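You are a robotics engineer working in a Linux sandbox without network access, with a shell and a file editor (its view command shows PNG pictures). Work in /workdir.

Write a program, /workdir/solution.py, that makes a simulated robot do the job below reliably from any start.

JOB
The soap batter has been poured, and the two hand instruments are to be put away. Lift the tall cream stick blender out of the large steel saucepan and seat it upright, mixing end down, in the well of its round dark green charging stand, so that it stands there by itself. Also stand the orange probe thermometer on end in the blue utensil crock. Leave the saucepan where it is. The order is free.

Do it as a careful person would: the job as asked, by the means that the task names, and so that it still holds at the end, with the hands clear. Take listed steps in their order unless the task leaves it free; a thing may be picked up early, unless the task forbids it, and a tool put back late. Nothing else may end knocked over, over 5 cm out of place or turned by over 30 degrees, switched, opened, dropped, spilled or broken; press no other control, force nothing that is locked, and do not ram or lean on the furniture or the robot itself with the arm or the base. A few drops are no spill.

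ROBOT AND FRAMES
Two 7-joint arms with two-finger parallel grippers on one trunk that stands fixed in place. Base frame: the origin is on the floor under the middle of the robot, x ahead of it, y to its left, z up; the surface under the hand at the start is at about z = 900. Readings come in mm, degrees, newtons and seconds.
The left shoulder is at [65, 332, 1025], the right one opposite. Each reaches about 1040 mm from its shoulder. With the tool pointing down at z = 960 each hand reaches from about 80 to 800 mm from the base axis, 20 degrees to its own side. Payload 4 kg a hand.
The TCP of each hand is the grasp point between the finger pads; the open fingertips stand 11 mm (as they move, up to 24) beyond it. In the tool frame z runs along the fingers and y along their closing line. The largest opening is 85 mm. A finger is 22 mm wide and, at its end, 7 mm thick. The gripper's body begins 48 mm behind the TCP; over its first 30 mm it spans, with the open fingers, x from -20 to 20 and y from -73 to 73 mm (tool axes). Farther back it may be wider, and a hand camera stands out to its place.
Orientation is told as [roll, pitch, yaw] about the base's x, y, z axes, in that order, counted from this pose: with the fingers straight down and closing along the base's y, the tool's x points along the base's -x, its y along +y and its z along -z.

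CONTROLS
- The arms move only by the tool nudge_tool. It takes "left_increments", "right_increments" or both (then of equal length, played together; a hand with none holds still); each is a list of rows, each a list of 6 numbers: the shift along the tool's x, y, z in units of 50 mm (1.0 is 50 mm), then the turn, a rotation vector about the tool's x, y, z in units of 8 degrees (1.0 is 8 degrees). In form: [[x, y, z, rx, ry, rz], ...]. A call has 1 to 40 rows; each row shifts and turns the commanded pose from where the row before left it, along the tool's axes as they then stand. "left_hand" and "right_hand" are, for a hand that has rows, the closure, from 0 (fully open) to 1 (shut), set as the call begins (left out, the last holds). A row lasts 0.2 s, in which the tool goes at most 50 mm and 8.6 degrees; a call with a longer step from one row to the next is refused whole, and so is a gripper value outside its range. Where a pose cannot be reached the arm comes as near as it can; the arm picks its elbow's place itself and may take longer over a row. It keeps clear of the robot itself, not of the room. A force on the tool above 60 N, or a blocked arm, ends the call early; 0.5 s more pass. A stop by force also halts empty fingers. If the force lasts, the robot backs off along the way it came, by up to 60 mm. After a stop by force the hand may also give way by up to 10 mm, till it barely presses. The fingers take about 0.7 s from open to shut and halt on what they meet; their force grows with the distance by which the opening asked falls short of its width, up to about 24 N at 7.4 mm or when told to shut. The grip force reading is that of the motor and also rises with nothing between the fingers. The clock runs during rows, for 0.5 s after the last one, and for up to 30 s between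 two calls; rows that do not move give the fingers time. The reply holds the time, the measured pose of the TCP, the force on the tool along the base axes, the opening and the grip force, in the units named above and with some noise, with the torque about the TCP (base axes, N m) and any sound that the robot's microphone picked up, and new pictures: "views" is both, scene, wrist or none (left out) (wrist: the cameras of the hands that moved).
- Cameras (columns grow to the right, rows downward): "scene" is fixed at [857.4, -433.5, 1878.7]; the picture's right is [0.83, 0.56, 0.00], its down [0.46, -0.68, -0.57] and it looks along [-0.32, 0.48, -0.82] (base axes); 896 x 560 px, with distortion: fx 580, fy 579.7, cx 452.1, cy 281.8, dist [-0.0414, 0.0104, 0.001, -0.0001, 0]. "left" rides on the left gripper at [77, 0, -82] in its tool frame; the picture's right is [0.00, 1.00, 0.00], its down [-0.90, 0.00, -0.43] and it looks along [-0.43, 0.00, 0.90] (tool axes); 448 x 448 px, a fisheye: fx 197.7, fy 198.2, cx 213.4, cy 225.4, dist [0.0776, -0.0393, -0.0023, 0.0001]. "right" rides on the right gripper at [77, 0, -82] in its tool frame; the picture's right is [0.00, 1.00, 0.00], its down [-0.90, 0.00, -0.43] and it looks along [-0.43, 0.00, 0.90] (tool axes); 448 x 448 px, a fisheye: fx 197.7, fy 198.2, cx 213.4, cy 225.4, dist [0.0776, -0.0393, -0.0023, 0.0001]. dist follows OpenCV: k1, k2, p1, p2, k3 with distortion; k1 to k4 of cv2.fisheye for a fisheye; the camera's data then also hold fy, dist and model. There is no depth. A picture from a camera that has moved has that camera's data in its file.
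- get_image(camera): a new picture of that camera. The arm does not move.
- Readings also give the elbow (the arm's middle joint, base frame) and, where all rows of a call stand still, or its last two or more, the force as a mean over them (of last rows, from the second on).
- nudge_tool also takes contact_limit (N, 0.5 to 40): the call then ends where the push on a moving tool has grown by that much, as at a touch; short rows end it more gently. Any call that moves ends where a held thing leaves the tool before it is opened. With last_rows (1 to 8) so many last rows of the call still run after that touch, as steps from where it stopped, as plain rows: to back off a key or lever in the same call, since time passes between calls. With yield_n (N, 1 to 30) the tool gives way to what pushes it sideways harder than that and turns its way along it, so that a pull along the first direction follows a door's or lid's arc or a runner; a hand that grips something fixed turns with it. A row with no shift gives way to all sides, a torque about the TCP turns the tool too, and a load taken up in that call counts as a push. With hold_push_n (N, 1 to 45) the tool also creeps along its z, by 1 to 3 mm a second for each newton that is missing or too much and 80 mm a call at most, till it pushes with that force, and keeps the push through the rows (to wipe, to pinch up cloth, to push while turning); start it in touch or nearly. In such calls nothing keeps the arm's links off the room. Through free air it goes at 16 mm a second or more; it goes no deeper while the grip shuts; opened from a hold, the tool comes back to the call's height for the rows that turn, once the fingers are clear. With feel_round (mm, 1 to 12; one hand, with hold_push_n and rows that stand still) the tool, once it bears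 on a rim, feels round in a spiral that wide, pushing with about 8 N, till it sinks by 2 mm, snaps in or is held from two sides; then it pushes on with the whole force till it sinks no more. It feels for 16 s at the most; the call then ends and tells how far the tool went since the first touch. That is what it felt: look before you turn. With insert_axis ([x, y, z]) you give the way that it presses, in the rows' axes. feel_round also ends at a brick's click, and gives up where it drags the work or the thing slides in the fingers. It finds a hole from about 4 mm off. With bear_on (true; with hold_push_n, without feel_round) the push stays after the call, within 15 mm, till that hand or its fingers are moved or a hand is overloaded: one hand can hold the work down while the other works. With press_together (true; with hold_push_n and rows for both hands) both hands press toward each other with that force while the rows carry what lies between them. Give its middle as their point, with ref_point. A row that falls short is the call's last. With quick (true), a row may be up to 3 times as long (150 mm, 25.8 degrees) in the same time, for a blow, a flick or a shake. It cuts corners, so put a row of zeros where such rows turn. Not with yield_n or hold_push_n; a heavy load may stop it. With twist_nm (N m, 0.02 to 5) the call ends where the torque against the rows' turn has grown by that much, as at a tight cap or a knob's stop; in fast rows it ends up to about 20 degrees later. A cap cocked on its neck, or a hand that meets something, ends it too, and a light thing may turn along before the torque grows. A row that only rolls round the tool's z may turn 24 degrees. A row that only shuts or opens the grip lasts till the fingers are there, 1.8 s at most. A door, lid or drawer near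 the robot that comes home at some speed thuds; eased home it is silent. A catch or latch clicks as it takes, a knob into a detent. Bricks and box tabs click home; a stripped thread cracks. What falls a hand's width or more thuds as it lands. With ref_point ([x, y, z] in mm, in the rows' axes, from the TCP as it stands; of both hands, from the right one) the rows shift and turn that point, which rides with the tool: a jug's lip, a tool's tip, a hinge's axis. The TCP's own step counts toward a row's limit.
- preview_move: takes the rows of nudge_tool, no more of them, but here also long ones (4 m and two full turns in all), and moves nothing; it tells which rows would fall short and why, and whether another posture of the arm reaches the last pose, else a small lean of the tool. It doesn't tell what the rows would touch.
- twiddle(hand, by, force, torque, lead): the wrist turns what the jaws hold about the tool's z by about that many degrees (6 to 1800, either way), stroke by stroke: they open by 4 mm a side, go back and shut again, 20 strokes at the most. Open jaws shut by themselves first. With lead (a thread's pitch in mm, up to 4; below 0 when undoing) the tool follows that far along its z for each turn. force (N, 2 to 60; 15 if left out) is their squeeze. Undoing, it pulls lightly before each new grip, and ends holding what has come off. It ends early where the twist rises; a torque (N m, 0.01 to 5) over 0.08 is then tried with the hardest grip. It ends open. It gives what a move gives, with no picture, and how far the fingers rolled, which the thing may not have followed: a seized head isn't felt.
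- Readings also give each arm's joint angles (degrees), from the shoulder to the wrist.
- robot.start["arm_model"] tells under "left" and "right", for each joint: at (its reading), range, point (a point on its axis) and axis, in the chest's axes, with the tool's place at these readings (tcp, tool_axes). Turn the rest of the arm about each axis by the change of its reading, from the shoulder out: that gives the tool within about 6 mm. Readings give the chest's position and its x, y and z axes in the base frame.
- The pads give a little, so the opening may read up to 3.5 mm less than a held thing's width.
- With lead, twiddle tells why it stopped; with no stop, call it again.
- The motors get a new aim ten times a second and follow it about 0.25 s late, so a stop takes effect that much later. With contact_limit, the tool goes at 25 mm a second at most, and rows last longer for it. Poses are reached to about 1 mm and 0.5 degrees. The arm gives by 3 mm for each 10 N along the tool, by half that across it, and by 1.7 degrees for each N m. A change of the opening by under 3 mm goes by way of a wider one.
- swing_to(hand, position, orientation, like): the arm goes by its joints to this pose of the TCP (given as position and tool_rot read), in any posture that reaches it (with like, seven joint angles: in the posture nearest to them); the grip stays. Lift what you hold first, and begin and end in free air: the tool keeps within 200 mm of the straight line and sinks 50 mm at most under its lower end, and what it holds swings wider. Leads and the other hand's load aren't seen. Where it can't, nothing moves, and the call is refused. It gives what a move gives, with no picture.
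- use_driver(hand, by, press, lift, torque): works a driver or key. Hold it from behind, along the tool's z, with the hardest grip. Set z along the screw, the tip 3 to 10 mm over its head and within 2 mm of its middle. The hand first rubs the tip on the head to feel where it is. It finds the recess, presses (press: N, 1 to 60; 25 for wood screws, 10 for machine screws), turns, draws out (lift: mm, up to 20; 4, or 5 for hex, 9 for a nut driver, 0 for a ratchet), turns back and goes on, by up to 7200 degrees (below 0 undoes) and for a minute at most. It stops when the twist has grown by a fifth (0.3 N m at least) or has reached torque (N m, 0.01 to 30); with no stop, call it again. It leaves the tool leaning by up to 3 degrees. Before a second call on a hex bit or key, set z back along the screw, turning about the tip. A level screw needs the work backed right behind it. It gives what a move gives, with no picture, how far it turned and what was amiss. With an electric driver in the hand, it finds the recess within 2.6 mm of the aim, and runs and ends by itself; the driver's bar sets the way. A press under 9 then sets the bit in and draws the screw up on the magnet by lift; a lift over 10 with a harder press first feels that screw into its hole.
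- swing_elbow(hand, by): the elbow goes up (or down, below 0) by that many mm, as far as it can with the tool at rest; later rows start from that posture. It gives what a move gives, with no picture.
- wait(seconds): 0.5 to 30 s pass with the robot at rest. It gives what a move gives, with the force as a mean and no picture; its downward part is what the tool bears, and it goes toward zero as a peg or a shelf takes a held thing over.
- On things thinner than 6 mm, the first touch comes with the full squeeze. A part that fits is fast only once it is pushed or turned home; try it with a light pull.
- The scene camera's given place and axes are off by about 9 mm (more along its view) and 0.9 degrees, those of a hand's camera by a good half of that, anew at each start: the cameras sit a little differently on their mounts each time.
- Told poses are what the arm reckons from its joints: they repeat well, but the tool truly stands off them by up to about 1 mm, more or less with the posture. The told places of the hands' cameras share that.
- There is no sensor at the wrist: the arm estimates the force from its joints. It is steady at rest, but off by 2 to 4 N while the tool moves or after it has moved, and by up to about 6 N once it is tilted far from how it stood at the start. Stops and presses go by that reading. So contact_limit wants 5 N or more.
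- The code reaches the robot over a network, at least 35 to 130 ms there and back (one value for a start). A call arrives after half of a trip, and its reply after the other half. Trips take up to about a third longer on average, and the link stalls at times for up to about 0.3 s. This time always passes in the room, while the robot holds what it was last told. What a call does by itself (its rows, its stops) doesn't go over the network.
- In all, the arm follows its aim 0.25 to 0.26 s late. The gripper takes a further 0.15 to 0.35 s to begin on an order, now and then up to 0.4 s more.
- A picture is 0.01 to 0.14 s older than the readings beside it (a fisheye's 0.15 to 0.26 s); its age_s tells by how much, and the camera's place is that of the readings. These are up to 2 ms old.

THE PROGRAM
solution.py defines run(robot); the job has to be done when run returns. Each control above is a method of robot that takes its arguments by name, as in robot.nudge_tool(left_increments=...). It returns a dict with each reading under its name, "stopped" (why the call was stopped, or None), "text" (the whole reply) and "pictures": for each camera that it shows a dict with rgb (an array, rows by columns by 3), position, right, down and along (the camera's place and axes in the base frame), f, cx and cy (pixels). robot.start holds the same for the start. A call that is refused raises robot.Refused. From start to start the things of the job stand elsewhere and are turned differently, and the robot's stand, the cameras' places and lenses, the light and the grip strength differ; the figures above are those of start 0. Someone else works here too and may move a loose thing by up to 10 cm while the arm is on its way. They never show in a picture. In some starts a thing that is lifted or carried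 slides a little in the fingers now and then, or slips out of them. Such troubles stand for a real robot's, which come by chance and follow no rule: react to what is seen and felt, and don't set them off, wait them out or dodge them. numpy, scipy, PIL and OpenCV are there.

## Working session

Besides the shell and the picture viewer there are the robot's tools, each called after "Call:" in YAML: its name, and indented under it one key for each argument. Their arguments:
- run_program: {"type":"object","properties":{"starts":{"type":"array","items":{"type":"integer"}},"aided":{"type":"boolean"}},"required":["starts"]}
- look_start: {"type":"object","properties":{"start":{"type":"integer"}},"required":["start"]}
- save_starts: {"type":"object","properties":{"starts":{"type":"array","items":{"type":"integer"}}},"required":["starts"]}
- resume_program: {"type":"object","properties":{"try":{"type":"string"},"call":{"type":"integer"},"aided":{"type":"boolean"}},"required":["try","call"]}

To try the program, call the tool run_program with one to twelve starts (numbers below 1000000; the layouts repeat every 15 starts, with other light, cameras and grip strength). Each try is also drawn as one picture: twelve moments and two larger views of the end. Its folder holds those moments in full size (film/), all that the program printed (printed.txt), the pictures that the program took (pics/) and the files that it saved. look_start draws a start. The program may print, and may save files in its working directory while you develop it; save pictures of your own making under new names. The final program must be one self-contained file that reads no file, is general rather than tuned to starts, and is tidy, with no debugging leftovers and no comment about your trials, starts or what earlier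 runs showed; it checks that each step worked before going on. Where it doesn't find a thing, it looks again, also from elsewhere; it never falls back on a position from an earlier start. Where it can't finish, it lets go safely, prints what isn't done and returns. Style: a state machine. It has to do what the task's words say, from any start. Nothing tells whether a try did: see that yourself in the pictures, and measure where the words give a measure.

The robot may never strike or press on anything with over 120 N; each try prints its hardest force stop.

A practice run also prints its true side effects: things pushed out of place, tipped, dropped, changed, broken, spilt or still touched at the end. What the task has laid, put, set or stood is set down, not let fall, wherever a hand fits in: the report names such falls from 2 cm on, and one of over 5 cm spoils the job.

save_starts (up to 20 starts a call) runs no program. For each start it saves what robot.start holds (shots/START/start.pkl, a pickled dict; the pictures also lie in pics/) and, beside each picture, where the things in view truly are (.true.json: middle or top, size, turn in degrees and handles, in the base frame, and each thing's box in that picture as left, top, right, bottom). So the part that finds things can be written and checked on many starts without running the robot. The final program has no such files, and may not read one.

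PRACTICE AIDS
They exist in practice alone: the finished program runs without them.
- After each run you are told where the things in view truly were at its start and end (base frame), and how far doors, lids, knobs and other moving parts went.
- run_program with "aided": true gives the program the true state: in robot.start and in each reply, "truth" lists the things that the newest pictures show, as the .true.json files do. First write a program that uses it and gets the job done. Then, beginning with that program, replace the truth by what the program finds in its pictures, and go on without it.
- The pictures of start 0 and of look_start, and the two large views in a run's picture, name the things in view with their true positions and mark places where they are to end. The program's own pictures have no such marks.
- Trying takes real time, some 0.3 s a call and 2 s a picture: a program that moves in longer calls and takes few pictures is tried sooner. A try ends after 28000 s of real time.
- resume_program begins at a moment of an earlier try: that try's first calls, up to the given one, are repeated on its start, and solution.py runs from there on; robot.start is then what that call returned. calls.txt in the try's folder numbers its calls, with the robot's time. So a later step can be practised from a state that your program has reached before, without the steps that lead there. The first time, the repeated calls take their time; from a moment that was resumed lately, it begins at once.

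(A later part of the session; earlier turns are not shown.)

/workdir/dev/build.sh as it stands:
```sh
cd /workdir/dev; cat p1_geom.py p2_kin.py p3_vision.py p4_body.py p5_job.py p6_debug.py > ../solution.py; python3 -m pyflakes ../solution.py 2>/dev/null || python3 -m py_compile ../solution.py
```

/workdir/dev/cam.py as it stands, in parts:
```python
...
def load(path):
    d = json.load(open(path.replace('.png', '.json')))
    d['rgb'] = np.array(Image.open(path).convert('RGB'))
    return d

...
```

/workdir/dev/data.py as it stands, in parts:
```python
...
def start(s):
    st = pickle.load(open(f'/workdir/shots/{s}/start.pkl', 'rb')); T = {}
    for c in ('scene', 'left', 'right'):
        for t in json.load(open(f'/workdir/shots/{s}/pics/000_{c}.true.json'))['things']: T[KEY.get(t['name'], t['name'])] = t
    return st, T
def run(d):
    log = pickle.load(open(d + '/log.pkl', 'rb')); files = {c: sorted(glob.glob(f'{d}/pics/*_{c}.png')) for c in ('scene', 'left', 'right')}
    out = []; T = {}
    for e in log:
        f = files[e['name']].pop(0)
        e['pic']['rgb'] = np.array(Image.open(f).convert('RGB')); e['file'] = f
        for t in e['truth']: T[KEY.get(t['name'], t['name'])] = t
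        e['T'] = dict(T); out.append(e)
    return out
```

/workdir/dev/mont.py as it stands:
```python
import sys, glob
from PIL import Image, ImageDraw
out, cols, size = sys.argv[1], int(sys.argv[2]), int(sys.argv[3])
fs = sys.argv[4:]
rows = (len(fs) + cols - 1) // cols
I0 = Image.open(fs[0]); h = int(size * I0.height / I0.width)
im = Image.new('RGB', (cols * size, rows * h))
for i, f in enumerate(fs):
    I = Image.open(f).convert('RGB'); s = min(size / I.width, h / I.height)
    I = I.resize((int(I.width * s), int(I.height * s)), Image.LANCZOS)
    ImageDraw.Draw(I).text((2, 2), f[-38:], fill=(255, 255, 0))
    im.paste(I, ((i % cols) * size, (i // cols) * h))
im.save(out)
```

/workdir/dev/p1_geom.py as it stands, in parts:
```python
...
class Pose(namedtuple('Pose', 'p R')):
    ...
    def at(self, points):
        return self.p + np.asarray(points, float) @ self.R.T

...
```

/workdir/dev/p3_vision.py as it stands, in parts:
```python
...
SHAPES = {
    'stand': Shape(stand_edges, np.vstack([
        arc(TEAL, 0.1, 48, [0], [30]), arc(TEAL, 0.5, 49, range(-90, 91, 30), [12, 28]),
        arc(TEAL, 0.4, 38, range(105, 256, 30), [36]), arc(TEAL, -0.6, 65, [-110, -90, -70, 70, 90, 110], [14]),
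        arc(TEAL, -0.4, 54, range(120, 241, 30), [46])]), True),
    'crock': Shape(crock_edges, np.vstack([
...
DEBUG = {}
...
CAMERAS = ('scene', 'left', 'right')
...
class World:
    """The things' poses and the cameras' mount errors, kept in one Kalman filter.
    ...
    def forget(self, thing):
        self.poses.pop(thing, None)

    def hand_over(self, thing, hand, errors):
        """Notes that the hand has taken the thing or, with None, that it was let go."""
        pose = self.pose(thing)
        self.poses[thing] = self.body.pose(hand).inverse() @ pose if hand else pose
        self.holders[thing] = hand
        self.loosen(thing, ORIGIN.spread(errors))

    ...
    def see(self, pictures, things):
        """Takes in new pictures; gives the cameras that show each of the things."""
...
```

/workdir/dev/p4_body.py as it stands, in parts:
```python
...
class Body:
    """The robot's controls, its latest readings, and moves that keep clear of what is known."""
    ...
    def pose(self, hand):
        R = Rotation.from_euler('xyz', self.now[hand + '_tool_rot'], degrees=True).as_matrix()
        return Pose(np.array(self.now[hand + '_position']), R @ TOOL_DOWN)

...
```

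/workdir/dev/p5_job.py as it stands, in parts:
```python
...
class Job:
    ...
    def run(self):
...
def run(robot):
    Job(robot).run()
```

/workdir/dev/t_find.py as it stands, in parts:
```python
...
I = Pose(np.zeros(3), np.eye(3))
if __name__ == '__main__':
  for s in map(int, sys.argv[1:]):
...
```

Call:
run_program:
  starts: [1,2,3,4,6,7]
  aided: true

```text
start 1: the program ran to its end; ended at 157 s after 103 calls; force stops 0; side effects: none; picture: runs/012_start1/film.png
truly, at the start (base frame, mm): cordless stick blender middle [800.0, 285.0, 1085.0], turned -51.0 degrees; blender's charging stand middle [775.0, -107.0, 920.0], turned -90.0 degrees; probe thermometer middle [633.0, -284.0, 909.0], turned -40.0 degrees; utensil crock middle [549.0, -7.0, 980.0], turned -127.0 degrees; saucepan of soap batter middle [764.0, 346.0, 963.0], turned -51.0 degrees
truly, at the end (base frame, mm): cordless stick blender middle [773.0, -107.0, 1092.0], turned -79.0 degrees; blender's charging stand middle [775.0, -107.0, 920.0], turned -90.0 degrees; probe thermometer middle [543.0, -43.0, 1015.0], turned -98.0 degrees; utensil crock middle [549.0, -7.0, 980.0], turned -127.0 degrees; saucepan of soap batter middle [764.0, 346.0, 963.0], turned -51.0 degrees; blender's run key middle [773.0, -107.0, 1272.0], slid to -0.0 (shut 0.0, open 2.0); thermometer's on/off key middle [539.0, -63.0, 1102.0], slid to -0.0 (shut 0.0, open 2.0); blender's charging stand cord middle [836.0, -208.0, 938.0]; blender's charging stand plug middle [929.0, -260.0, 921.0], turned -90.0 degrees
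truly, parts that move: blender's run key slides from 0 (shut) to 2 (open) mm: -0 at the start, -0 to -0 on the way, -0 at the end; thermometer's on/off key slides from 0 (shut) to 2 (open) mm: -0 at the start, -0 to -0 on the way, -0 at the end
seat_blender: the bell did not come to the floor of the well

start 2: the program ran to its end; ended at 411 s after 257 calls; force stops 0; side effects: stick blender tipped; utensil crock was pushed out of place; picture: runs/012_start2/film.png
truly, at the start (base frame, mm): cordless stick blender middle [728.0, 321.0, 1085.0], turned 21.0 degrees; blender's charging stand middle [675.0, -157.0, 920.0], turned -90.0 degrees; probe thermometer middle [471.0, -434.0, 909.0], turned 108.0 degrees; utensil crock middle [694.0, -7.0, 980.0], turned -172.0 degrees; saucepan of soap batter middle [658.0, 305.0, 963.0], turned 21.0 degrees; thermometer's on/off key middle [444.0, -349.0, 917.0], slid to -0.0 (shut 0.0, open 2.0)
truly, at the end (base frame, mm): cordless stick blender middle [657.0, 661.0, 927.0], turned 88.0 degrees; blender's charging stand middle [675.0, -157.0, 920.0], turned -90.0 degrees; probe thermometer middle [431.0, -397.0, 909.0], turned 113.0 degrees; utensil crock middle [713.0, 202.0, 980.0], turned -135.0 degrees; saucepan of soap batter middle [656.0, 309.0, 963.0], turned 22.0 degrees; thermometer's on/off key middle [396.0, -315.0, 917.0], slid to -0.0 (shut 0.0, open 2.0); blender's charging stand cord middle [736.0, -258.0, 938.0]
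truly, parts that move: thermometer's on/off key slides from 0 (shut) to 2 (open) mm: -0 at the start, -0 to -0 on the way, -0 at the end; blender's run key slides from 0 (shut) to 2 (open) mm: -0 at the start, -0 to -0 on the way, -0 at the end
grip_thermometer: the thermometer is not seen where it lay
grip_thermometer: the thermometer is not seen where it lay
grip_thermometer: the thermometer is not seen where it lay
grip_thermometer: the thermometer is not seen where it lay
lift_thermometer: the right hand did not get to its goal (stopped in row 8 (right hand): the held thing left the tool; the commanded pose is now the measured one)
grip_thermometer: the thermometer is not seen where it lay
grip_thermometer: the thermometer is not seen where it lay
lift_thermometer: the left hand did not get to its goal (out of reach)
seat_blender: the stand and the blender are not both seen
seat_blender: the stand and the blender are not both seen
seat_blender: the stand and the blender are not both seen
seat_blender: the stand and the blender are not both seen
seat_blender: the stand and the blender are not both seen
seat_blender: the stand and the blender are not both seen
seat_blender: the stand and the blender are not both seen
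seat_blender: the stand and the blender are not both seen
Not done: the blender is not seated in its stand
Not done: the thermometer is not standing in the crock

start 3: the program ran to its end; ended at 123 s after 84 calls; force stops 0; side effects: none; picture: runs/012_start3/film.png
truly, at the start (base frame, mm): cordless stick blender middle [693.0, 325.0, 1085.0], turned -74.0 degrees; blender's charging stand middle [675.0, -107.0, 920.0], turned -90.0 degrees; probe thermometer middle [423.0, -175.0, 909.0], turned -65.0 degrees; utensil crock middle [640.0, 39.0, 980.0], turned -73.0 degrees; saucepan of soap batter middle [684.0, 396.0, 963.0], turned -74.0 degrees; thermometer's on/off key middle [461.0, -255.0, 917.0], slid to -0.0 (shut 0.0, open 2.0)
truly, at the end (base frame, mm): cordless stick blender middle [675.0, -106.0, 1092.0], turned -109.0 degrees; blender's charging stand middle [675.0, -107.0, 920.0], turned -90.0 degrees; probe thermometer middle [677.0, 40.0, 1015.0], turned -5.0 degrees; utensil crock middle [640.0, 39.0, 980.0], turned -73.0 degrees; saucepan of soap batter middle [684.0, 396.0, 963.0], turned -74.0 degrees; blender's run key middle [675.0, -106.0, 1272.0], slid to -0.0 (shut 0.0, open 2.0); blender's charging stand cord middle [736.0, -208.0, 938.0]
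truly, parts that move: thermometer's on/off key slides from 0 (shut) to 2 (open) mm: -0 at the start, -0 to -0 on the way, -0 at the end; blender's run key slides from 0 (shut) to 2 (open) mm: -0 at the start, -0 to -0 on the way, -0 at the end

start 4: the program ran to its end; ended at 146 s after 89 calls; force stops 0; side effects: none; picture: runs/012_start4/film.png
truly, at the start (base frame, mm): cordless stick blender middle [773.0, 337.0, 1085.0], turned -76.0 degrees; blender's charging stand middle [675.0, -57.0, 920.0], turned -90.0 degrees; probe thermometer middle [470.0, 125.0, 909.0], turned -40.0 degrees; utensil crock middle [743.0, 103.0, 980.0], turned 151.0 degrees; saucepan of soap batter middle [766.0, 408.0, 963.0], turned -76.0 degrees; thermometer's on/off key middle [538.0, 68.0, 917.0], slid to -0.0 (shut 0.0, open 2.0)
truly, at the end (base frame, mm): cordless stick blender middle [674.0, -56.0, 1093.0], turned -109.0 degrees; blender's charging stand middle [675.0, -57.0, 920.0], turned -90.0 degrees; probe thermometer middle [713.0, 79.0, 1016.0], turned -141.0 degrees; utensil crock middle [743.0, 103.0, 980.0], turned 151.0 degrees; saucepan of soap batter middle [766.0, 408.0, 963.0], turned -76.0 degrees; blender's run key middle [674.0, -56.0, 1272.0], slid to -0.0 (shut 0.0, open 2.0); thermometer's on/off key middle [701.0, 68.0, 1103.0], slid to -0.0 (shut 0.0, open 2.0); blender's charging stand cord middle [736.0, -158.0, 938.0]; blender's charging stand plug middle [829.0, -210.0, 921.0], turned -90.0 degrees
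truly, parts that move: thermometer's on/off key slides from 0 (shut) to 2 (open) mm: -0 at the start, -0 to -0 on the way, -0 at the end; blender's run key slides from 0 (shut) to 2 (open) mm: -0 at the start, -0 to -0 on the way, -0 at the end

start 6: the program ran to its end; ended at 212 s after 133 calls; force stops 0; side effects: none; picture: runs/012_start6/film.png
truly, at the start (base frame, mm): cordless stick blender middle [707.0, 360.0, 1085.0], turned -19.0 degrees; blender's charging stand middle [625.0, -107.0, 920.0], turned -90.0 degrees; probe thermometer middle [483.0, -160.0, 909.0], turned -85.0 degrees; utensil crock middle [633.0, 72.0, 980.0], turned 22.0 degrees; saucepan of soap batter middle [644.0, 393.0, 963.0], turned -19.0 degrees; thermometer's on/off key middle [491.0, -248.0, 917.0], slid to -0.0 (shut 0.0, open 2.0)
truly, at the end (base frame, mm): cordless stick blender middle [626.0, -108.0, 1092.0], turned -65.0 degrees; blender's charging stand middle [625.0, -107.0, 920.0], turned -90.0 degrees; probe thermometer middle [671.0, 72.0, 1016.0], turned 3.0 degrees; utensil crock middle [633.0, 72.0, 980.0], turned 22.0 degrees; saucepan of soap batter middle [644.0, 393.0, 963.0], turned -19.0 degrees; blender's run key middle [626.0, -108.0, 1272.0], slid to -0.0 (shut 0.0, open 2.0); blender's charging stand cord middle [686.0, -208.0, 938.0]
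truly, parts that move: thermometer's on/off key slides from 0 (shut) to 2 (open) mm: -0 at the start, -0 to -0 on the way, -0 at the end; blender's run key slides from 0 (shut) to 2 (open) mm: -0 at the start, -0 to -0 on the way, -0 at the end
lift_thermometer: the right hand did not get to its goal (stopped in row 15 (right hand): the held thing left the tool; the commanded pose is now the measured one)
lift_blender: the blender has left the fingers

start 7: the program ran to its end; ended at 261 s after 152 calls; force stops 0; side effects: none; picture: runs/012_start7/film.png
truly, at the start (base frame, mm): cordless stick blender middle [825.0, 215.0, 1085.0], turned -90.0 degrees; blender's charging stand middle [675.0, -157.0, 920.0], turned -90.0 degrees; probe thermometer middle [544.0, -264.0, 909.0], turned 93.0 degrees; utensil crock middle [506.0, 101.0, 980.0], turned 166.0 degrees; saucepan of soap batter middle [835.0, 286.0, 963.0], turned -90.0 degrees; thermometer's on/off key middle [539.0, -175.0, 917.0], slid to -0.0 (shut 0.0, open 2.0)
truly, at the end (base frame, mm): cordless stick blender middle [677.0, -158.0, 1092.0], turned -120.0 degrees; blender's charging stand middle [675.0, -157.0, 920.0], turned -90.0 degrees; probe thermometer middle [512.0, -92.0, 916.0], turned 50.0 degrees; utensil crock middle [506.0, 101.0, 980.0], turned 166.0 degrees; saucepan of soap batter middle [835.0, 286.0, 963.0], turned -90.0 degrees; blender's run key middle [677.0, -158.0, 1272.0], slid to -0.0 (shut 0.0, open 2.0); blender's charging stand cord middle [736.0, -258.0, 938.0]; spatula with a wooden handle middle [885.0, -135.0, 906.0], turned -178.0 degrees
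truly, parts that move: thermometer's on/off key slides from 0 (shut) to 2 (open) mm: -0 at the start, -0 to -0 on the way, -0 at the end; blender's run key slides from 0 (shut) to 2 (open) mm: -0 at the start, -0 to -0 on the way, -0 at the end
grip_thermometer: the thermometer is not seen where it lay
lift_thermometer: the right hand did not get to its goal (stopped in row 11 (right hand): the held thing left the tool; the commanded pose is now the measured one)
lift_thermometer: the right hand did not get to its goal (stopped in row 12 (right hand): the held thing left the tool; the commanded pose is now the measured one)
Not done: the thermometer is not standing in the crock
```

View /workdir/runs/012_start2/film.png

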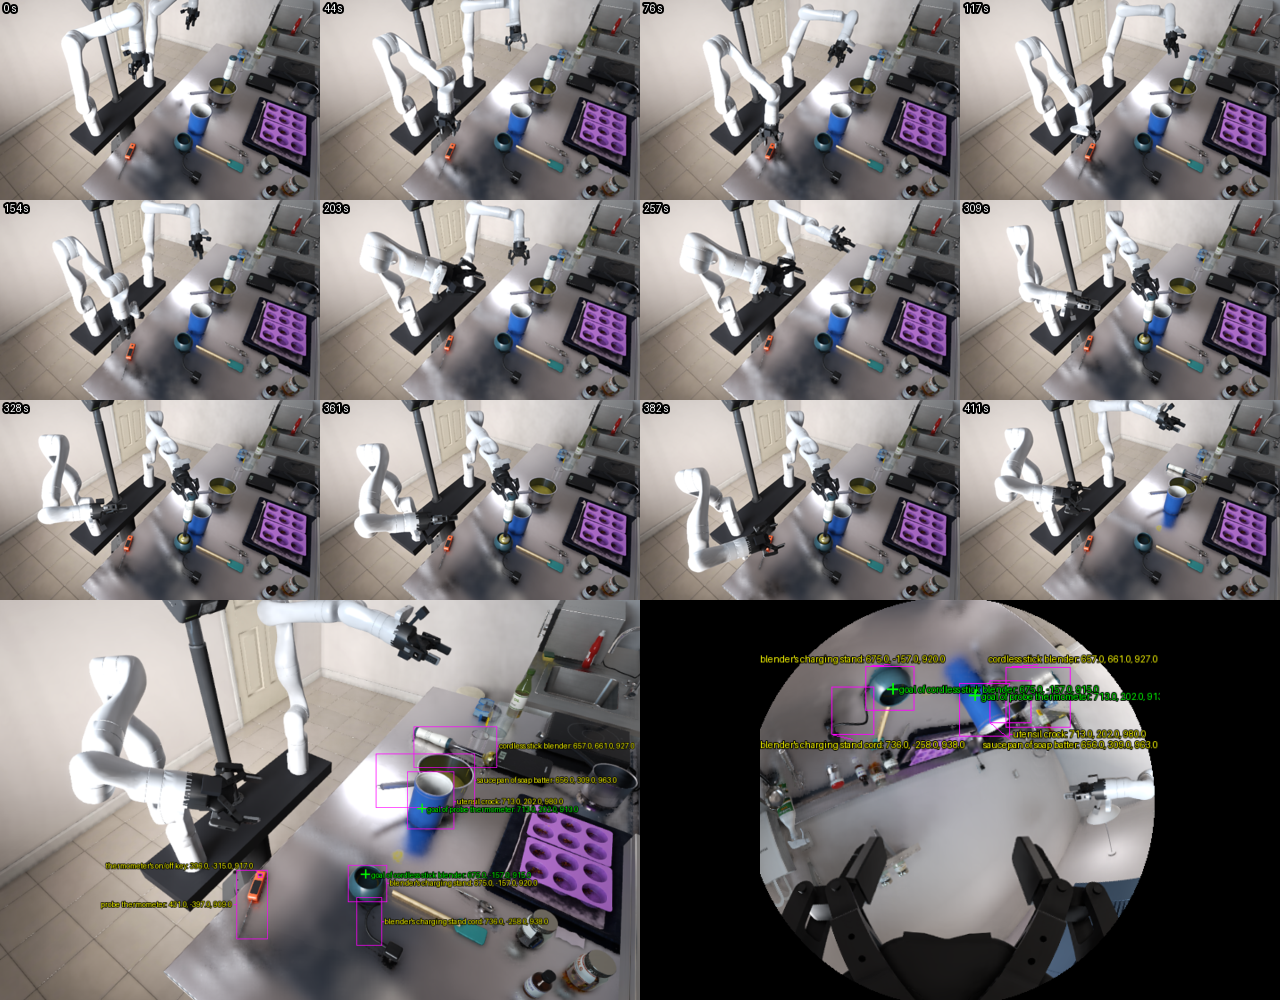

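```bash
cd /workdir/runs; sed 's/RESTART/R!/g; s/thermometer/th/g' 012_start2/trace.txt | grep -v -e recover | cut -c1-220 | head -78
```

```text
0 take_stock None
      look 1 stE[ 5 -3  0] crE[ 5 -2  0] blE[ 5 -5  4] thE[ 4 -4 -1] | R! stand scene q0.90 chi0 st:s 0.90/1 st:r 0.71/4 st:l 0.26/8 R! crock right q0.85 chi8 cr:r 0.85/2 cr:s 0.77/3 cr:l 0.67/1 R! blender scene q0.83 ch
1 reach_th None
26 grip_th ('right', (10, -1, 0))
      look 28 stE[1 1 0] crE[1 0 0] blE[ 1 -2  3] thE[-1  1  0] | st:s 0.89/1 cr:s 0.77/1 bl:s 0.83/0 th:s 0.77/0 th:r 0.32/4
      look 32 stE[1 1 0] crE[1 0 0] blE[ 1 -2  3] thE[-1  1  0] |
36 take_stock ('right', (10, -1, 0))
      look 37 stE[-2  1  0] crE[-2  1  0] blE[-4  1  1] thE[-1  1 -1] | st:s 0.89/0 st:r 0.82/2 cr:s 0.77/1 cr:l 0.51/6 bl:s 0.81/0 th:s 0.80/0 th:r 0.37/1
37 reach_th ('right', (10, -1, 0))
45 grip_th ('right', (10, -1, 0))
      look 46 stE[-2  1  0] crE[-2  1  0] blE[-4  1  1] thE[-1  1 -1] | st:s 0.94/1 cr:s 0.77/1 bl:s 0.83/0 th:s 0.78/0
      look 51 stE[-2  1  0] crE[-2  1  0] blE[-4  1  1] thE[-1  1 -1] |
55 take_stock ('right', (10, -1, 0))
      look 56 stE[-1  0  0] crE[0 0 0] blE[-1  1  1] thE[-1  1  0] | st:s 0.89/1 st:r 0.82/1 cr:s 0.77/1 cr:l 0.72/2 bl:s 0.83/0 bl:l 0.73/3 th:s 0.81/0 th:r 0.38/1
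56 reach_th ('right', (10, -1, 0))
68 grip_th ('right', (20, -1, 0))
      look 69 stE[-1  0  0] crE[0 0 0] blE[-1  1  1] thE[-1  1  0] | st:s 0.89/0 cr:s 0.77/1 bl:s 0.85/0 th:s 0.78/0
      look 74 stE[-1  0  0] crE[0 0 0] blE[-1  1  1] thE[-1  1  0] |
78 take_stock ('right', (20, -1, 0))
      look 79 stE[0 0 0] crE[ 0 -1  0] blE[0 1 1] thE[-1  0  0] | st:s 0.93/0 cr:s 0.77/1 cr:l 0.50/3 bl:s 0.85/0 th:s 0.89/0
79 reach_th ('right', (20, -1, 0))
87 grip_th ('right', (20, -1, 0))
      look 89 stE[0 0 0] crE[ 0 -1  0] blE[0 1 1] thE[-1  0  0] | st:s 0.90/0 cr:s 0.77/1 bl:s 0.85/0 th:s 0.79/0
      look 94 stE[0 0 0] crE[ 0 -1  0] blE[0 1 1] thE[-1  0  0] |
97 take_stock ('right', (20, -1, 0))
      look 98 stE[0 0 0] crE[ 1 -1  0] blE[0 1 2] thE[-1  0  0] | st:s 0.86/1 cr:s 0.60/2 cr:l 0.58/7 bl:s 0.85/0 th:s 0.92/0
98 reach_th ('right', (20, -1, 0))
116 grip_th ('right', (0, 1, 0))
      look 117 stE[ 0 -1  0] crE[ 1 -1  0] blE[0 1 1] thE[-1  0  0] | st:s 0.94/0 st:r 0.86/0 cr:s 0.77/1 bl:s 0.81/0 th:r 0.91/4 th:s 0.79/0
      look 122 stE[ 0 -1  0] crE[ 1 -1  0] blE[0 1 1] thE[-1  0  0] | st:r 0.89/2 th:r 0.91/3
      look 125 stE[ 0 -1  0] crE[ 1 -1  0] blE[0 1 1] thE[-1  0  0] | th:r 0.98/2
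129 lift_th ('right', (0, 1, 0))
137 take_stock ('right', (0, 1, 0))
      look 138 stE[-1 -1  0] crE[ 0 -1  0] blE[-1  0  1] thE[-1  0  0] | st:s 0.89/0 st:r 0.85/2 cr:r 0.89/8 cr:s 0.77/1 bl:s 0.85/0 bl:l 0.34/3 R! th right q0.94 chi3 th:r 0.94/1 th:s 0.82/2
138 reach_th ('right', (0, 1, 0))
159 grip_th ('right', (0, -1, 0))
      look 160 stE[-1 -1  0] crE[ 0 -1  0] blE[-1  0  1] thE[-1  0  0] | st:s 0.93/0 cr:s 0.80/0 bl:s 0.85/0 th:s 0.77/2 th:r 0.43/1
      look 165 stE[-1 -1  0] crE[ 0 -1  0] blE[-1  0  1] thE[ 0 -1 -1] | R! th right q0.59 chi3224 th:r 0.59/1
169 take_stock ('right', (0, -1, 0))
      look 170 stE[-1 -1  0] crE[ 0 -1  0] blE[-1  0  1] thE[ 0  0 -1] | st:s 0.93/0 st:r 0.79/2 cr:s 0.77/0 cr:l 0.43/3 bl:s 0.83/0 th:s 0.79/2 th:r 0.59/1
170 reach_th ('right', (0, -1, 0))
180 grip_th ('right', (0, -1, 0))
      look 181 stE[-1 -1  0] crE[ 0 -1  0] blE[-1  0  1] thE[-1 -1 -1] | st:s 0.90/1 cr:s 0.80/0 bl:s 0.83/0 th:s 0.80/2
      look 186 stE[-1 -1  0] crE[ 0 -1  0] blE[-1  0  1] thE[-1 -1 -1] |
190 take_stock ('right', (0, -1, 0))
      look 191 stE[-1 -1  0] crE[ 0 -1  0] blE[-1  0  1] thE[-1 -1 -1] | st:s 0.91/1 st:r 0.71/0 cr:s 0.77/0 cr:l 0.62/2 bl:s 0.85/0 th:s 0.81/2
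191 reach_th ('right', (0, -1, 0))
213 grip_th ('left', (20, 1, 0))
      look 214 stE[-1 -1  0] crE[ 0 -1  0] blE[-1  0  1] thE[ 0 -1  0] | st:s 0.93/1 st:l 0.88/3 cr:s 0.77/1 bl:s 0.85/0 th:l 0.81/7 th:s 0.72/1
      look 220 stE[-1 -1  0] crE[ 0 -1  0] blE[-1  0  1] thE[ 0 -1  0] | th:l 0.94/3
      look 223 stE[-1 -1  0] crE[ 0 -1  0] blE[-1  0  1] thE[ 0 -1  0] | th:l 0.85/1
226 lift_th ('left', (20, 1, 0))
232 put_back ('left', (20, 1, 0))
238 release ('left', (20, 1, 0))
243 take_stock ('left', (20, 1, 0))
      look 244 stE[-1  0  0] crE[ 0 -1  0] blE[-2  0  1] thE[-1  0  0] | st:s 0.92/0 st:r 0.85/2 st:l 0.81/2 cr:s 0.77/1 cr:r 0.63/17 bl:s 0.85/0 bl:r 0.68/3 R! th left q0.79 chi3 th:l 0.79/4 th:s 0.71/1 th:r 0.70/3
244 reach_blender ('left', '')
261 grip_blender ('left', '')
      look 263 stE[-1  0  0] crE[ 0 -1  0] blE[-1  0  1] thE[-47  96   0] | st:s 0.93/1 cr:s 0.77/1 cr:l 0.47/1 bl:s 0.85/0 bl:l 0.52/2 R! th scene q0.48 chi2625 th:s 0.48/1
      look 267 stE[-1  0  0] crE[ 0 -1  0] blE[-1 -1  1] thE[-47  96   0] | cr:l 0.53/1 bl:l 0.53/1
      look 270 stE[-1  0  0] crE[ 0 -1  0] blE[-1 -1  1] thE[-47  96   0] | cr:l 0.25/0 bl:l 0.40/0
274 lift_blender ('left', '')
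      look 278 stE[0 0 0] crE[ 0 -1  0] blE[-3 -1 54] thE[-46  96   0] | st:r 0.91/2 st:s 0.88/0 cr:r 0.94/7 cr:s 0.80/1 th:s 0.41/1
278 carry_blender ('left', '')
288 seat_blender ('left', '')
      look 289 stE[0 0 0] crE[ 0 -1  1] blE[ 0  0 78] thE[-46  96   0] | st:s 0.71/1 st:r 0.37/2 cr:r 0.95/3 cr:s 0.36/19
      look 295 stE[0 0 0] crE[ 0 -1  1] blE[ 0  0 78] thE[-46  96   0] | st:s 0.71/1 st:r 0.37/1 cr:r 0.88/2 cr:s 0.45/1
295 carry_blender ('left', '')
299 seat_blender ('left', '')
      look 300 stE[0 0 0] crE[ 0 -1  1] blE[-1  0 78] thE[-46  96   0] | st:s 0.73/2 st:r 0.42/0 cr:r 0.88/4 cr:s 0.46/1
      look 309 stE[0 0 0] crE[ 0 -1  1] blE[-1  0 78] thE[-39  87  -1] | st:s 0.71/1 st:r 0.31/2 cr:r 0.91/4 cr:s 0.46/1 th:s 0.44/2
309 carry_blender ('left', '')
313 seat_blender ('left', '')
      look 314 stE[0 0 0] crE[ 0 -1  1] blE[-1  0 77] thE[-1  0 -1] | st:s 0.74/2 st:r 0.33/4 cr:r 0.88/4 cr:s 0.46/1 R! th scene q0.67 chi6197 th:s 0.67/1
      look 322 stE[0 0 0] crE[ 0 -1  1] blE[-1  0 77] thE[-1  0  0] | st:s 0.74/2 st:r 0.34/3 cr:r 0.97/4 cr:s 0.46/1 th:s 0.77/2
322 carry_blender ('left', '')
326 seat_blender ('left', '')
      look 327 stE[0 0 0] crE[ 0 -1  1] blE[ 0  0 78] thE[-1  0  0] | st:s 0.76/1 st:r 0.28/2 cr:r 0.86/3 cr:s 0.46/1 th:s 0.76/1
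```

```bash
cd /workdir/runs/012_start2/pics; R=$(ls *_right.png); python3 /workdir/dev/mont.py /workdir/pics/m.png 3 448 $(echo "$R" | sed -n '3p;4p;15p;19p;20p') $(ls *_left.png | sed -n 17p); ls *_left.png | tr '\n' ' '
```

```text
000_left.png 003_left.png 025_left.png 042_left.png 059_left.png 076_left.png 104_left.png 124_left.png 141_left.png 152_left.png 156_left.png 159_left.png 173_left.png 182_left.png 186_left.png 189_left.png 196_left.png 206_left.png 216_left.png 226_left.png 237_left.png 248_left.png 258_left.png 268_left.png 283_left.png 
```

View /workdir/pics/m.png

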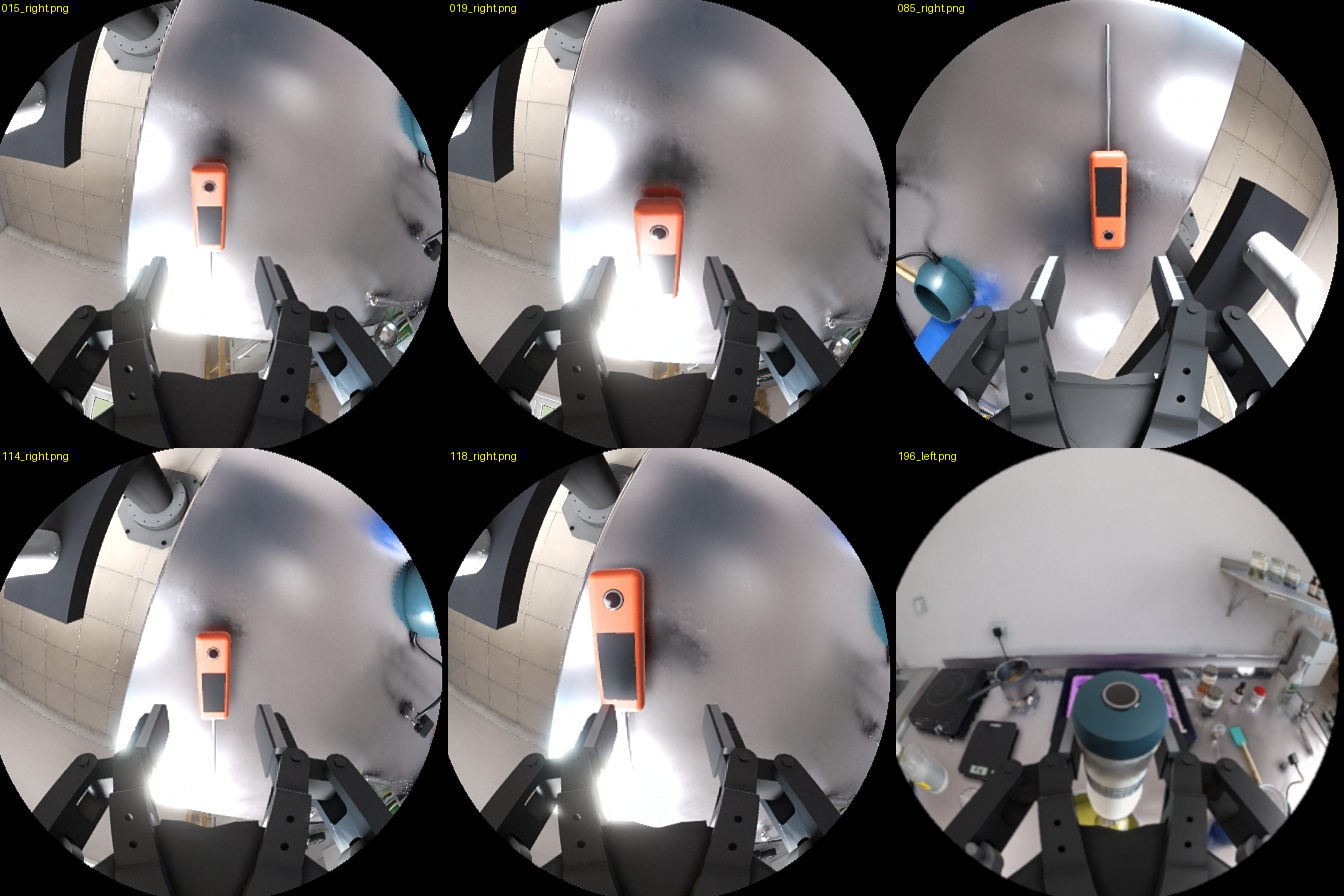

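```bash
cd /workdir/runs; sed 's/RESTART/R!/g; s/thermometer/th/g; s/stE.*blE[^]]*]//' 012_start7/trace.txt | grep -v -e recover | cut -c1-200 | head -34; python3 - <<'E'
import pickle, numpy as np
for d in ('012_start7', '012_start6', '012_start2'):
    last = None
    for e in pickle.load(open(d + '/log.pkl', 'rb')):
        t = e['truth'].get('thermometer')
        if t and (t['centre'], t['yaw']) != last and t['centre'][2] < 930: last = t['centre'], t['yaw']; print(d, round(e['now']['time']), {k: v for k, v in t.items() if k not in ('name', 'box')})
E
cd 012_start7/pics;  python3 /workdir/dev/mont.py /workdir/pics/m.png 3 448 $(ls *_right.png | sed -n '5p;8p;9p;12p;13p;15p')
```

```text
0 take_stock None
      look 1  thE[ 1 -1 -1] | R! stand scene q0.76 chi0 st:s 0.76/1 st:r 0.68/7 R! crock right q0.84 chi7 cr:r 0.84/1 cr:s 0.79/1 cr:l 0.56/2 R! blender scene q0.81 chi2 bl:s 0.81/2 R! th scene q0.88 
1 reach_th None
29 grip_th ('right', (30, 1, 0))
      look 30  thE[-1  0  0] | st:s 0.72/1 st:r 0.50/2 cr:s 0.70/1 bl:s 0.79/2 th:s 0.84/2 th:r 0.82/3
      look 34  thE[-6 94  0] | st:r 0.60/2 R! th right q0.71 chi5723 th:r 0.71/1
38 take_stock ('right', (30, 1, 0))
      look 39  thE[-1  0 -1] | st:r 0.78/3 st:s 0.76/2 cr:s 0.51/0 cr:l 0.31/2 bl:s 0.79/1 R! th right q1.00 chi4212 th:r 1.00/2 th:s 0.78/1
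39 reach_th ('right', (30, 1, 0))
58 grip_th ('right', (20, 1, 0))
      look 60  thE[-1  1 -1] | st:r 0.76/4 st:s 0.75/2 cr:s 0.63/1 bl:s 0.81/1 th:r 0.91/3 th:s 0.74/0
      look 64  thE[-1  1 -1] | st:r 0.61/4 th:r 0.86/1
      look 67  thE[-1  0 -1] | st:r 0.65/2 th:r 0.92/2
71 lift_th ('right', (20, 1, 0))
79 take_stock ('right', (20, 1, 0))
      look 80  thE[-1  0 -1] | st:r 0.75/0 st:s 0.75/2 cr:r 0.83/12 cr:s 0.81/1 bl:s 0.78/1 R! th right q0.94 chi1 th:r 0.94/0 th:s 0.76/0
80 reach_th ('right', (20, 1, 0))
96 grip_th ('right', (10, 1, 0))
      look 97  thE[-1  0 -1] | st:r 0.77/4 st:s 0.77/2 cr:s 0.70/0 bl:s 0.78/1 th:r 1.04/0 th:s 0.89/0
      look 101  thE[-1  0  0] | st:r 0.66/2 th:r 1.02/1
      look 104  thE[-1 -1  0] | st:r 0.77/1 th:r 1.08/2
108 lift_th ('right', (10, 1, 0))
116 take_stock ('right', (10, 1, 0))
      look 118  | st:s 0.76/2 st:r 0.75/1 cr:s 0.75/5 cr:r 0.63/8 cr:l 0.35/4 bl:s 0.78/1 bl:l 0.36/15
118 look_around ('right', (10, 1, 0))
128 take_stock ('right', (10, 1, 0))
      look 129  | st:r 0.74/1 st:s 0.70/1 cr:s 0.82/4 cr:r 0.76/2 bl:s 0.75/2
129 look_around ('right', (10, 1, 0))
139 take_stock ('right', (10, 1, 0))
      look 140  | st:r 0.74/5 st:s 0.68/1 cr:r 0.92/2 cr:s 0.82/3 bl:s 0.79/1 bl:r 0.72/3
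140 look_around ('right', (10, 1, 0))
146 take_stock ('right', (10, 1, 0))
      look 147  | st:r 0.77/4 st:s 0.71/1 cr:r 0.92/1 cr:s 0.71/3 bl:s 0.75/1 bl:r 0.71/2
147 look_around ('right', (10, 1, 0))
012_start7 1 {'centre': [544.0, -264.0, 909.0], 'size': [213.0, 32.0, 18.0], 'yaw': 93.0, 'tilt': 0, 'foot_top_z': [900.0, 918.0]}
012_start7 34 {'centre': [535.0, -173.0, 909.0], 'size': [213.0, 32.0, 18.0], 'yaw': 94.0, 'tilt': 0, 'foot_top_z': [900.0, 918.0]}
012_start7 80 {'centre': [521.0, -153.0, 909.0], 'size': [213.0, 32.0, 18.0], 'yaw': 77.0, 'tilt': 0, 'foot_top_z': [900.0, 918.0]}
012_start7 118 {'centre': [512.0, -92.0, 916.0], 'size': [213.0, 32.0, 18.0], 'yaw': 50.0, 'tilt': 90, 'foot_top_z': [900.0, 932.0]}
012_start6 1 {'centre': [483.0, -160.0, 909.0], 'size': [213.0, 32.0, 18.0], 'yaw': -85.0, 'tilt': 0, 'foot_top_z': [900.0, 918.0]}
012_start6 51 {'centre': [493.0, -258.0, 909.0], 'size': [213.0, 32.0, 18.0], 'yaw': -88.0, 'tilt': 0, 'foot_top_z': [900.0, 918.0]}
012_start2 1 {'centre': [471.0, -434.0, 909.0], 'size': [213.0, 32.0, 18.0], 'yaw': 108.0, 'tilt': 0, 'foot_top_z': [900.0, 918.0]}
012_start2 138 {'centre': [480.0, -432.0, 909.0], 'size': [213.0, 32.0, 18.0], 'yaw': 114.0, 'tilt': 0, 'foot_top_z': [900.0, 918.0]}
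012_start2 165 {'centre': [433.0, -395.0, 909.0], 'size': [213.0, 32.0, 18.0], 'yaw': 113.0, 'tilt': 0, 'foot_top_z': [900.0, 918.0]}
012_start2 244 {'centre': [431.0, -397.0, 909.0], 'size': [213.0, 32.0, 18.0], 'yaw': 113.0, 'tilt': 0, 'foot_top_z': [900.0, 918.0]}
```

View /workdir/pics/m.png

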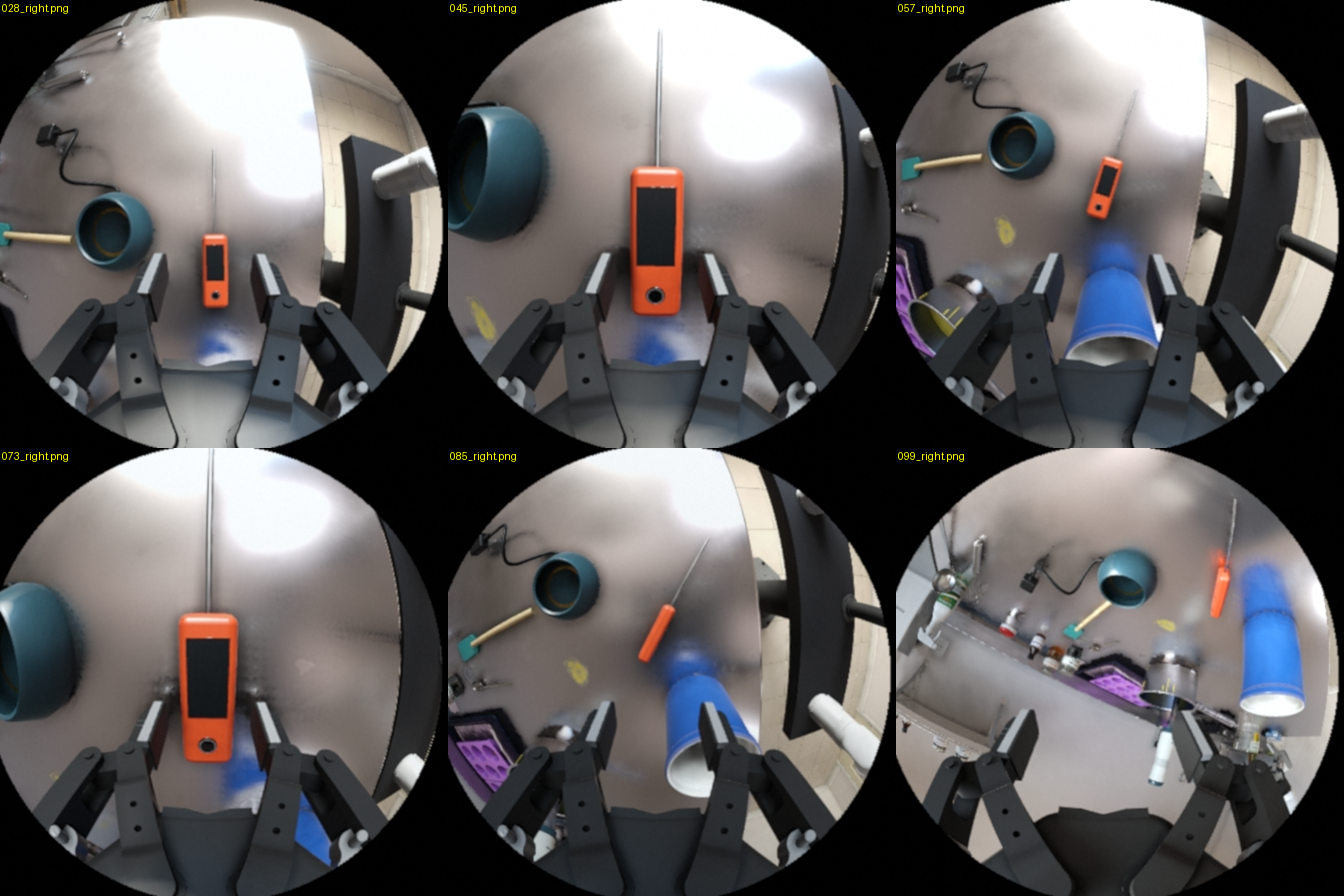

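```bash
cd /workdir/runs; sed 's/RESTART/R!/g; s/thermometer/th/g; s/crE[^]]*]//' 012_start1/trace.txt | sed -n '/lift_blender/,$p' | cut -c1-200; grep -c REFUSED 012*/trace.txt; grep -h -e tip -e seat\  012*/trace.txt
cat > /workdir/dev/t_re.py <<'E'
"""Replays the looks of runs through World. Usage: t_re.py [-v] run..."""
import sys, glob, pickle, time, data
from PIL import Image
A = sys.argv[1:]; V = '-v' in A; A = [a for a in A if a != '-v']
exec(''.join(open(f).read() for f in ('p1_geom.py', 'p2_kin.py', 'p3_vision.py', 'p4_body.py')))
np.set_printoptions(precision=1, suppress=True, linewidth=200)
MID = dict(stand=[0, 0, 20], crock=[0, 0, 80], blender=[0, 0, 180.5], thermometer=[59, 0, 0])
def looks(d):
    d = '/workdir/runs/' + d
    files = {c: sorted(glob.glob(f'{d}/pics/*_{c}.png'))[1:] for c in CAMERAS}
    for e in pickle.load(open(d + '/log.pkl', 'rb')):
        e['files'] = {c: files[c].pop(0) for c in e['pics']}
        for c in e['pics']: e['pics'][c]['rgb'] = np.array(Image.open(e['files'][c]).convert('RGB'))
        yield e
class R: pass
def replay(d):
    r = R(); r.start = data.start(0)[0]; body = Body(r); w = World(body); T = {}; done = False; t0 = time.time(); bad = []; n = 0
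    for i, e in enumerate(looks(d)):
        for t, h in e['holders'].items():
            if h != w.holders.get(t) and t in w.poses:
                if h: w.hand_over(t, h, (1, 5, 1, 1, 1, 4) if t == 'thermometer' else (3, 3, .5, .4, .4, 0))
                else:
                    w.hand_over(t, None, (3, 3, 3, 1, 1, 0))
                    if t == 'thermometer' or w.pose(t).p[2] > 920: w.forget(t)
        body.now = e['now']; T.update(e['truth'])
        done = 'thermometer' in T and T['thermometer']['centre'][2] > 990 and not w.holders.get('thermometer')
        shown = w.see(e['pics'], [t for t in SHAPES if t != 'thermometer' or not done]); log = ' '.join(DEBUG.pop('log', [])).replace('RESTART', 'R!')
        errs = {t: w.pose(t).at(MID[t]) - e['truth'][t]['centre'] for t in SHAPES if t in w.poses and t in e['truth']}
        lost = [t for t in e['truth'] if t in SHAPES and t not in w.poses and not (t == 'thermometer' and done)]
        flag = lost or any(np.linalg.norm(v) > (12 if i == 0 else 7) for v in errs.values()) or any(h and not shown.get(t) for t, h in w.holders.items()); n += 1
        if V or flag: print(d, i, round(e['now']['time']), '+'.join(c[0] for c in e['pics']), *['%s%s' % (t[:2], v.round().astype(int)) for t, v in errs.items() if V or np.linalg.norm(v) > 4], lost or '', '|', log[:150])
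    print(d, 'looks', n, 'cpu/look %.1f' % ((time.time() - t0) / n), flush=True)
if __name__ == '__main__':
    for d in A: replay(d)
E
```

```text
104 lift_blender ('left', '')
      look 108 stE[-1 -1  1]  blE[ 1 -1  0] | st:r 0.85/1 st:s 0.74/1 cr:r 0.74/2 cr:s 0.52/0 bl:s 0.59/2 bl:l 0.52/1
108 carry_blender ('left', '')
115 seat_blender ('left', '')
      look 116 stE[-1 -1  1]  blE[-1 -1  0] | st:r 0.85/1 st:s 0.77/1 cr:r 0.78/2 cr:s 0.41/0 bl:r 0.87/1 bl:s 0.65/1
      off [-1.7 -0.  53.6] 0.10017852314629583
      look 121 stE[-1 -1  1]  blE[0 0 0] | st:s 0.81/1 st:r 0.76/1 cr:r 0.83/2 cr:s 0.43/1 bl:s 0.68/0 bl:r 0.59/2
      off [-0.2  0.6  0.2] 0.06461098391745858
      look 127 stE[-1 -1  1]  blE[0 0 0] | st:r 0.60/1 st:s 0.59/1 cr:r 0.83/2 cr:s 0.43/0 bl:s 0.65/0 bl:r 0.44/2
      seat False [-1.   0.6 -0.8]
127 recover ('left', '')
      look 134 stE[-1 -1  1]  blE[ 0 -1  0] | st:r 0.85/1 st:s 0.71/2 cr:r 0.83/2 cr:s 0.49/1 bl:r 0.81/3 bl:s 0.66/2 bl:l 0.51/0
134 carry_blender ('left', '')
137 seat_blender ('left', '')
      look 138 stE[-1 -1  1]  blE[-1  0  0] | st:r 0.87/1 st:s 0.70/1 cr:r 0.83/2 cr:s 0.46/1 bl:r 0.87/1 bl:s 0.59/1
      off [-0.3 -2.  53.2] 0.3769323726872728
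      look 143 stE[-1 -1  1]  blE[0 0 0] | st:s 0.82/1 st:r 0.72/1 cr:r 0.83/1 cr:s 0.39/0 bl:s 0.65/0 bl:r 0.63/2
      off [ 0.9  1.1 -0.3] 0.15322207434849722
      look 149 stE[-1 -1  1]  blE[0 0 0] | st:s 0.58/1 st:r 0.58/1 cr:r 0.83/1 cr:s 0.44/1 bl:s 0.65/0 bl:r 0.50/1
      seat True [-0.8  0.1 -0.9]
149 release ('left', '')
155 take_stock ('left', '')
      look 156 stE[-1 -1  1]  blE[0 0 0] | st:l 0.74/4 st:s 0.63/2 st:r 0.54/1 cr:r 0.83/1 cr:s 0.44/1 bl:s 0.78/0 bl:l 0.65/6 bl:r 0.63/2
012_start1/trace.txt:1
012_start2/trace.txt:0
012_start3/trace.txt:0
012_start4/trace.txt:0
012_start6/trace.txt:0
012_start7/trace.txt:0
      tip True [-0.4  0.4  1.1]
      seat False [-1.   0.6 -0.8]
      seat True [-0.8  0.1 -0.9]
      tip True [-0.6  0.3 -0.9]
      seat True [ 0.  -0.3 -0.3]
      tip True [-1.1  0.2  0.6]
      seat True [-0.2  0.9  0.7]
      tip True [-0.2  0.4 -0. ]
      seat True [ 0.3 -0.2  0.6]
      seat True [ 0.5 -0.6  1. ]
```

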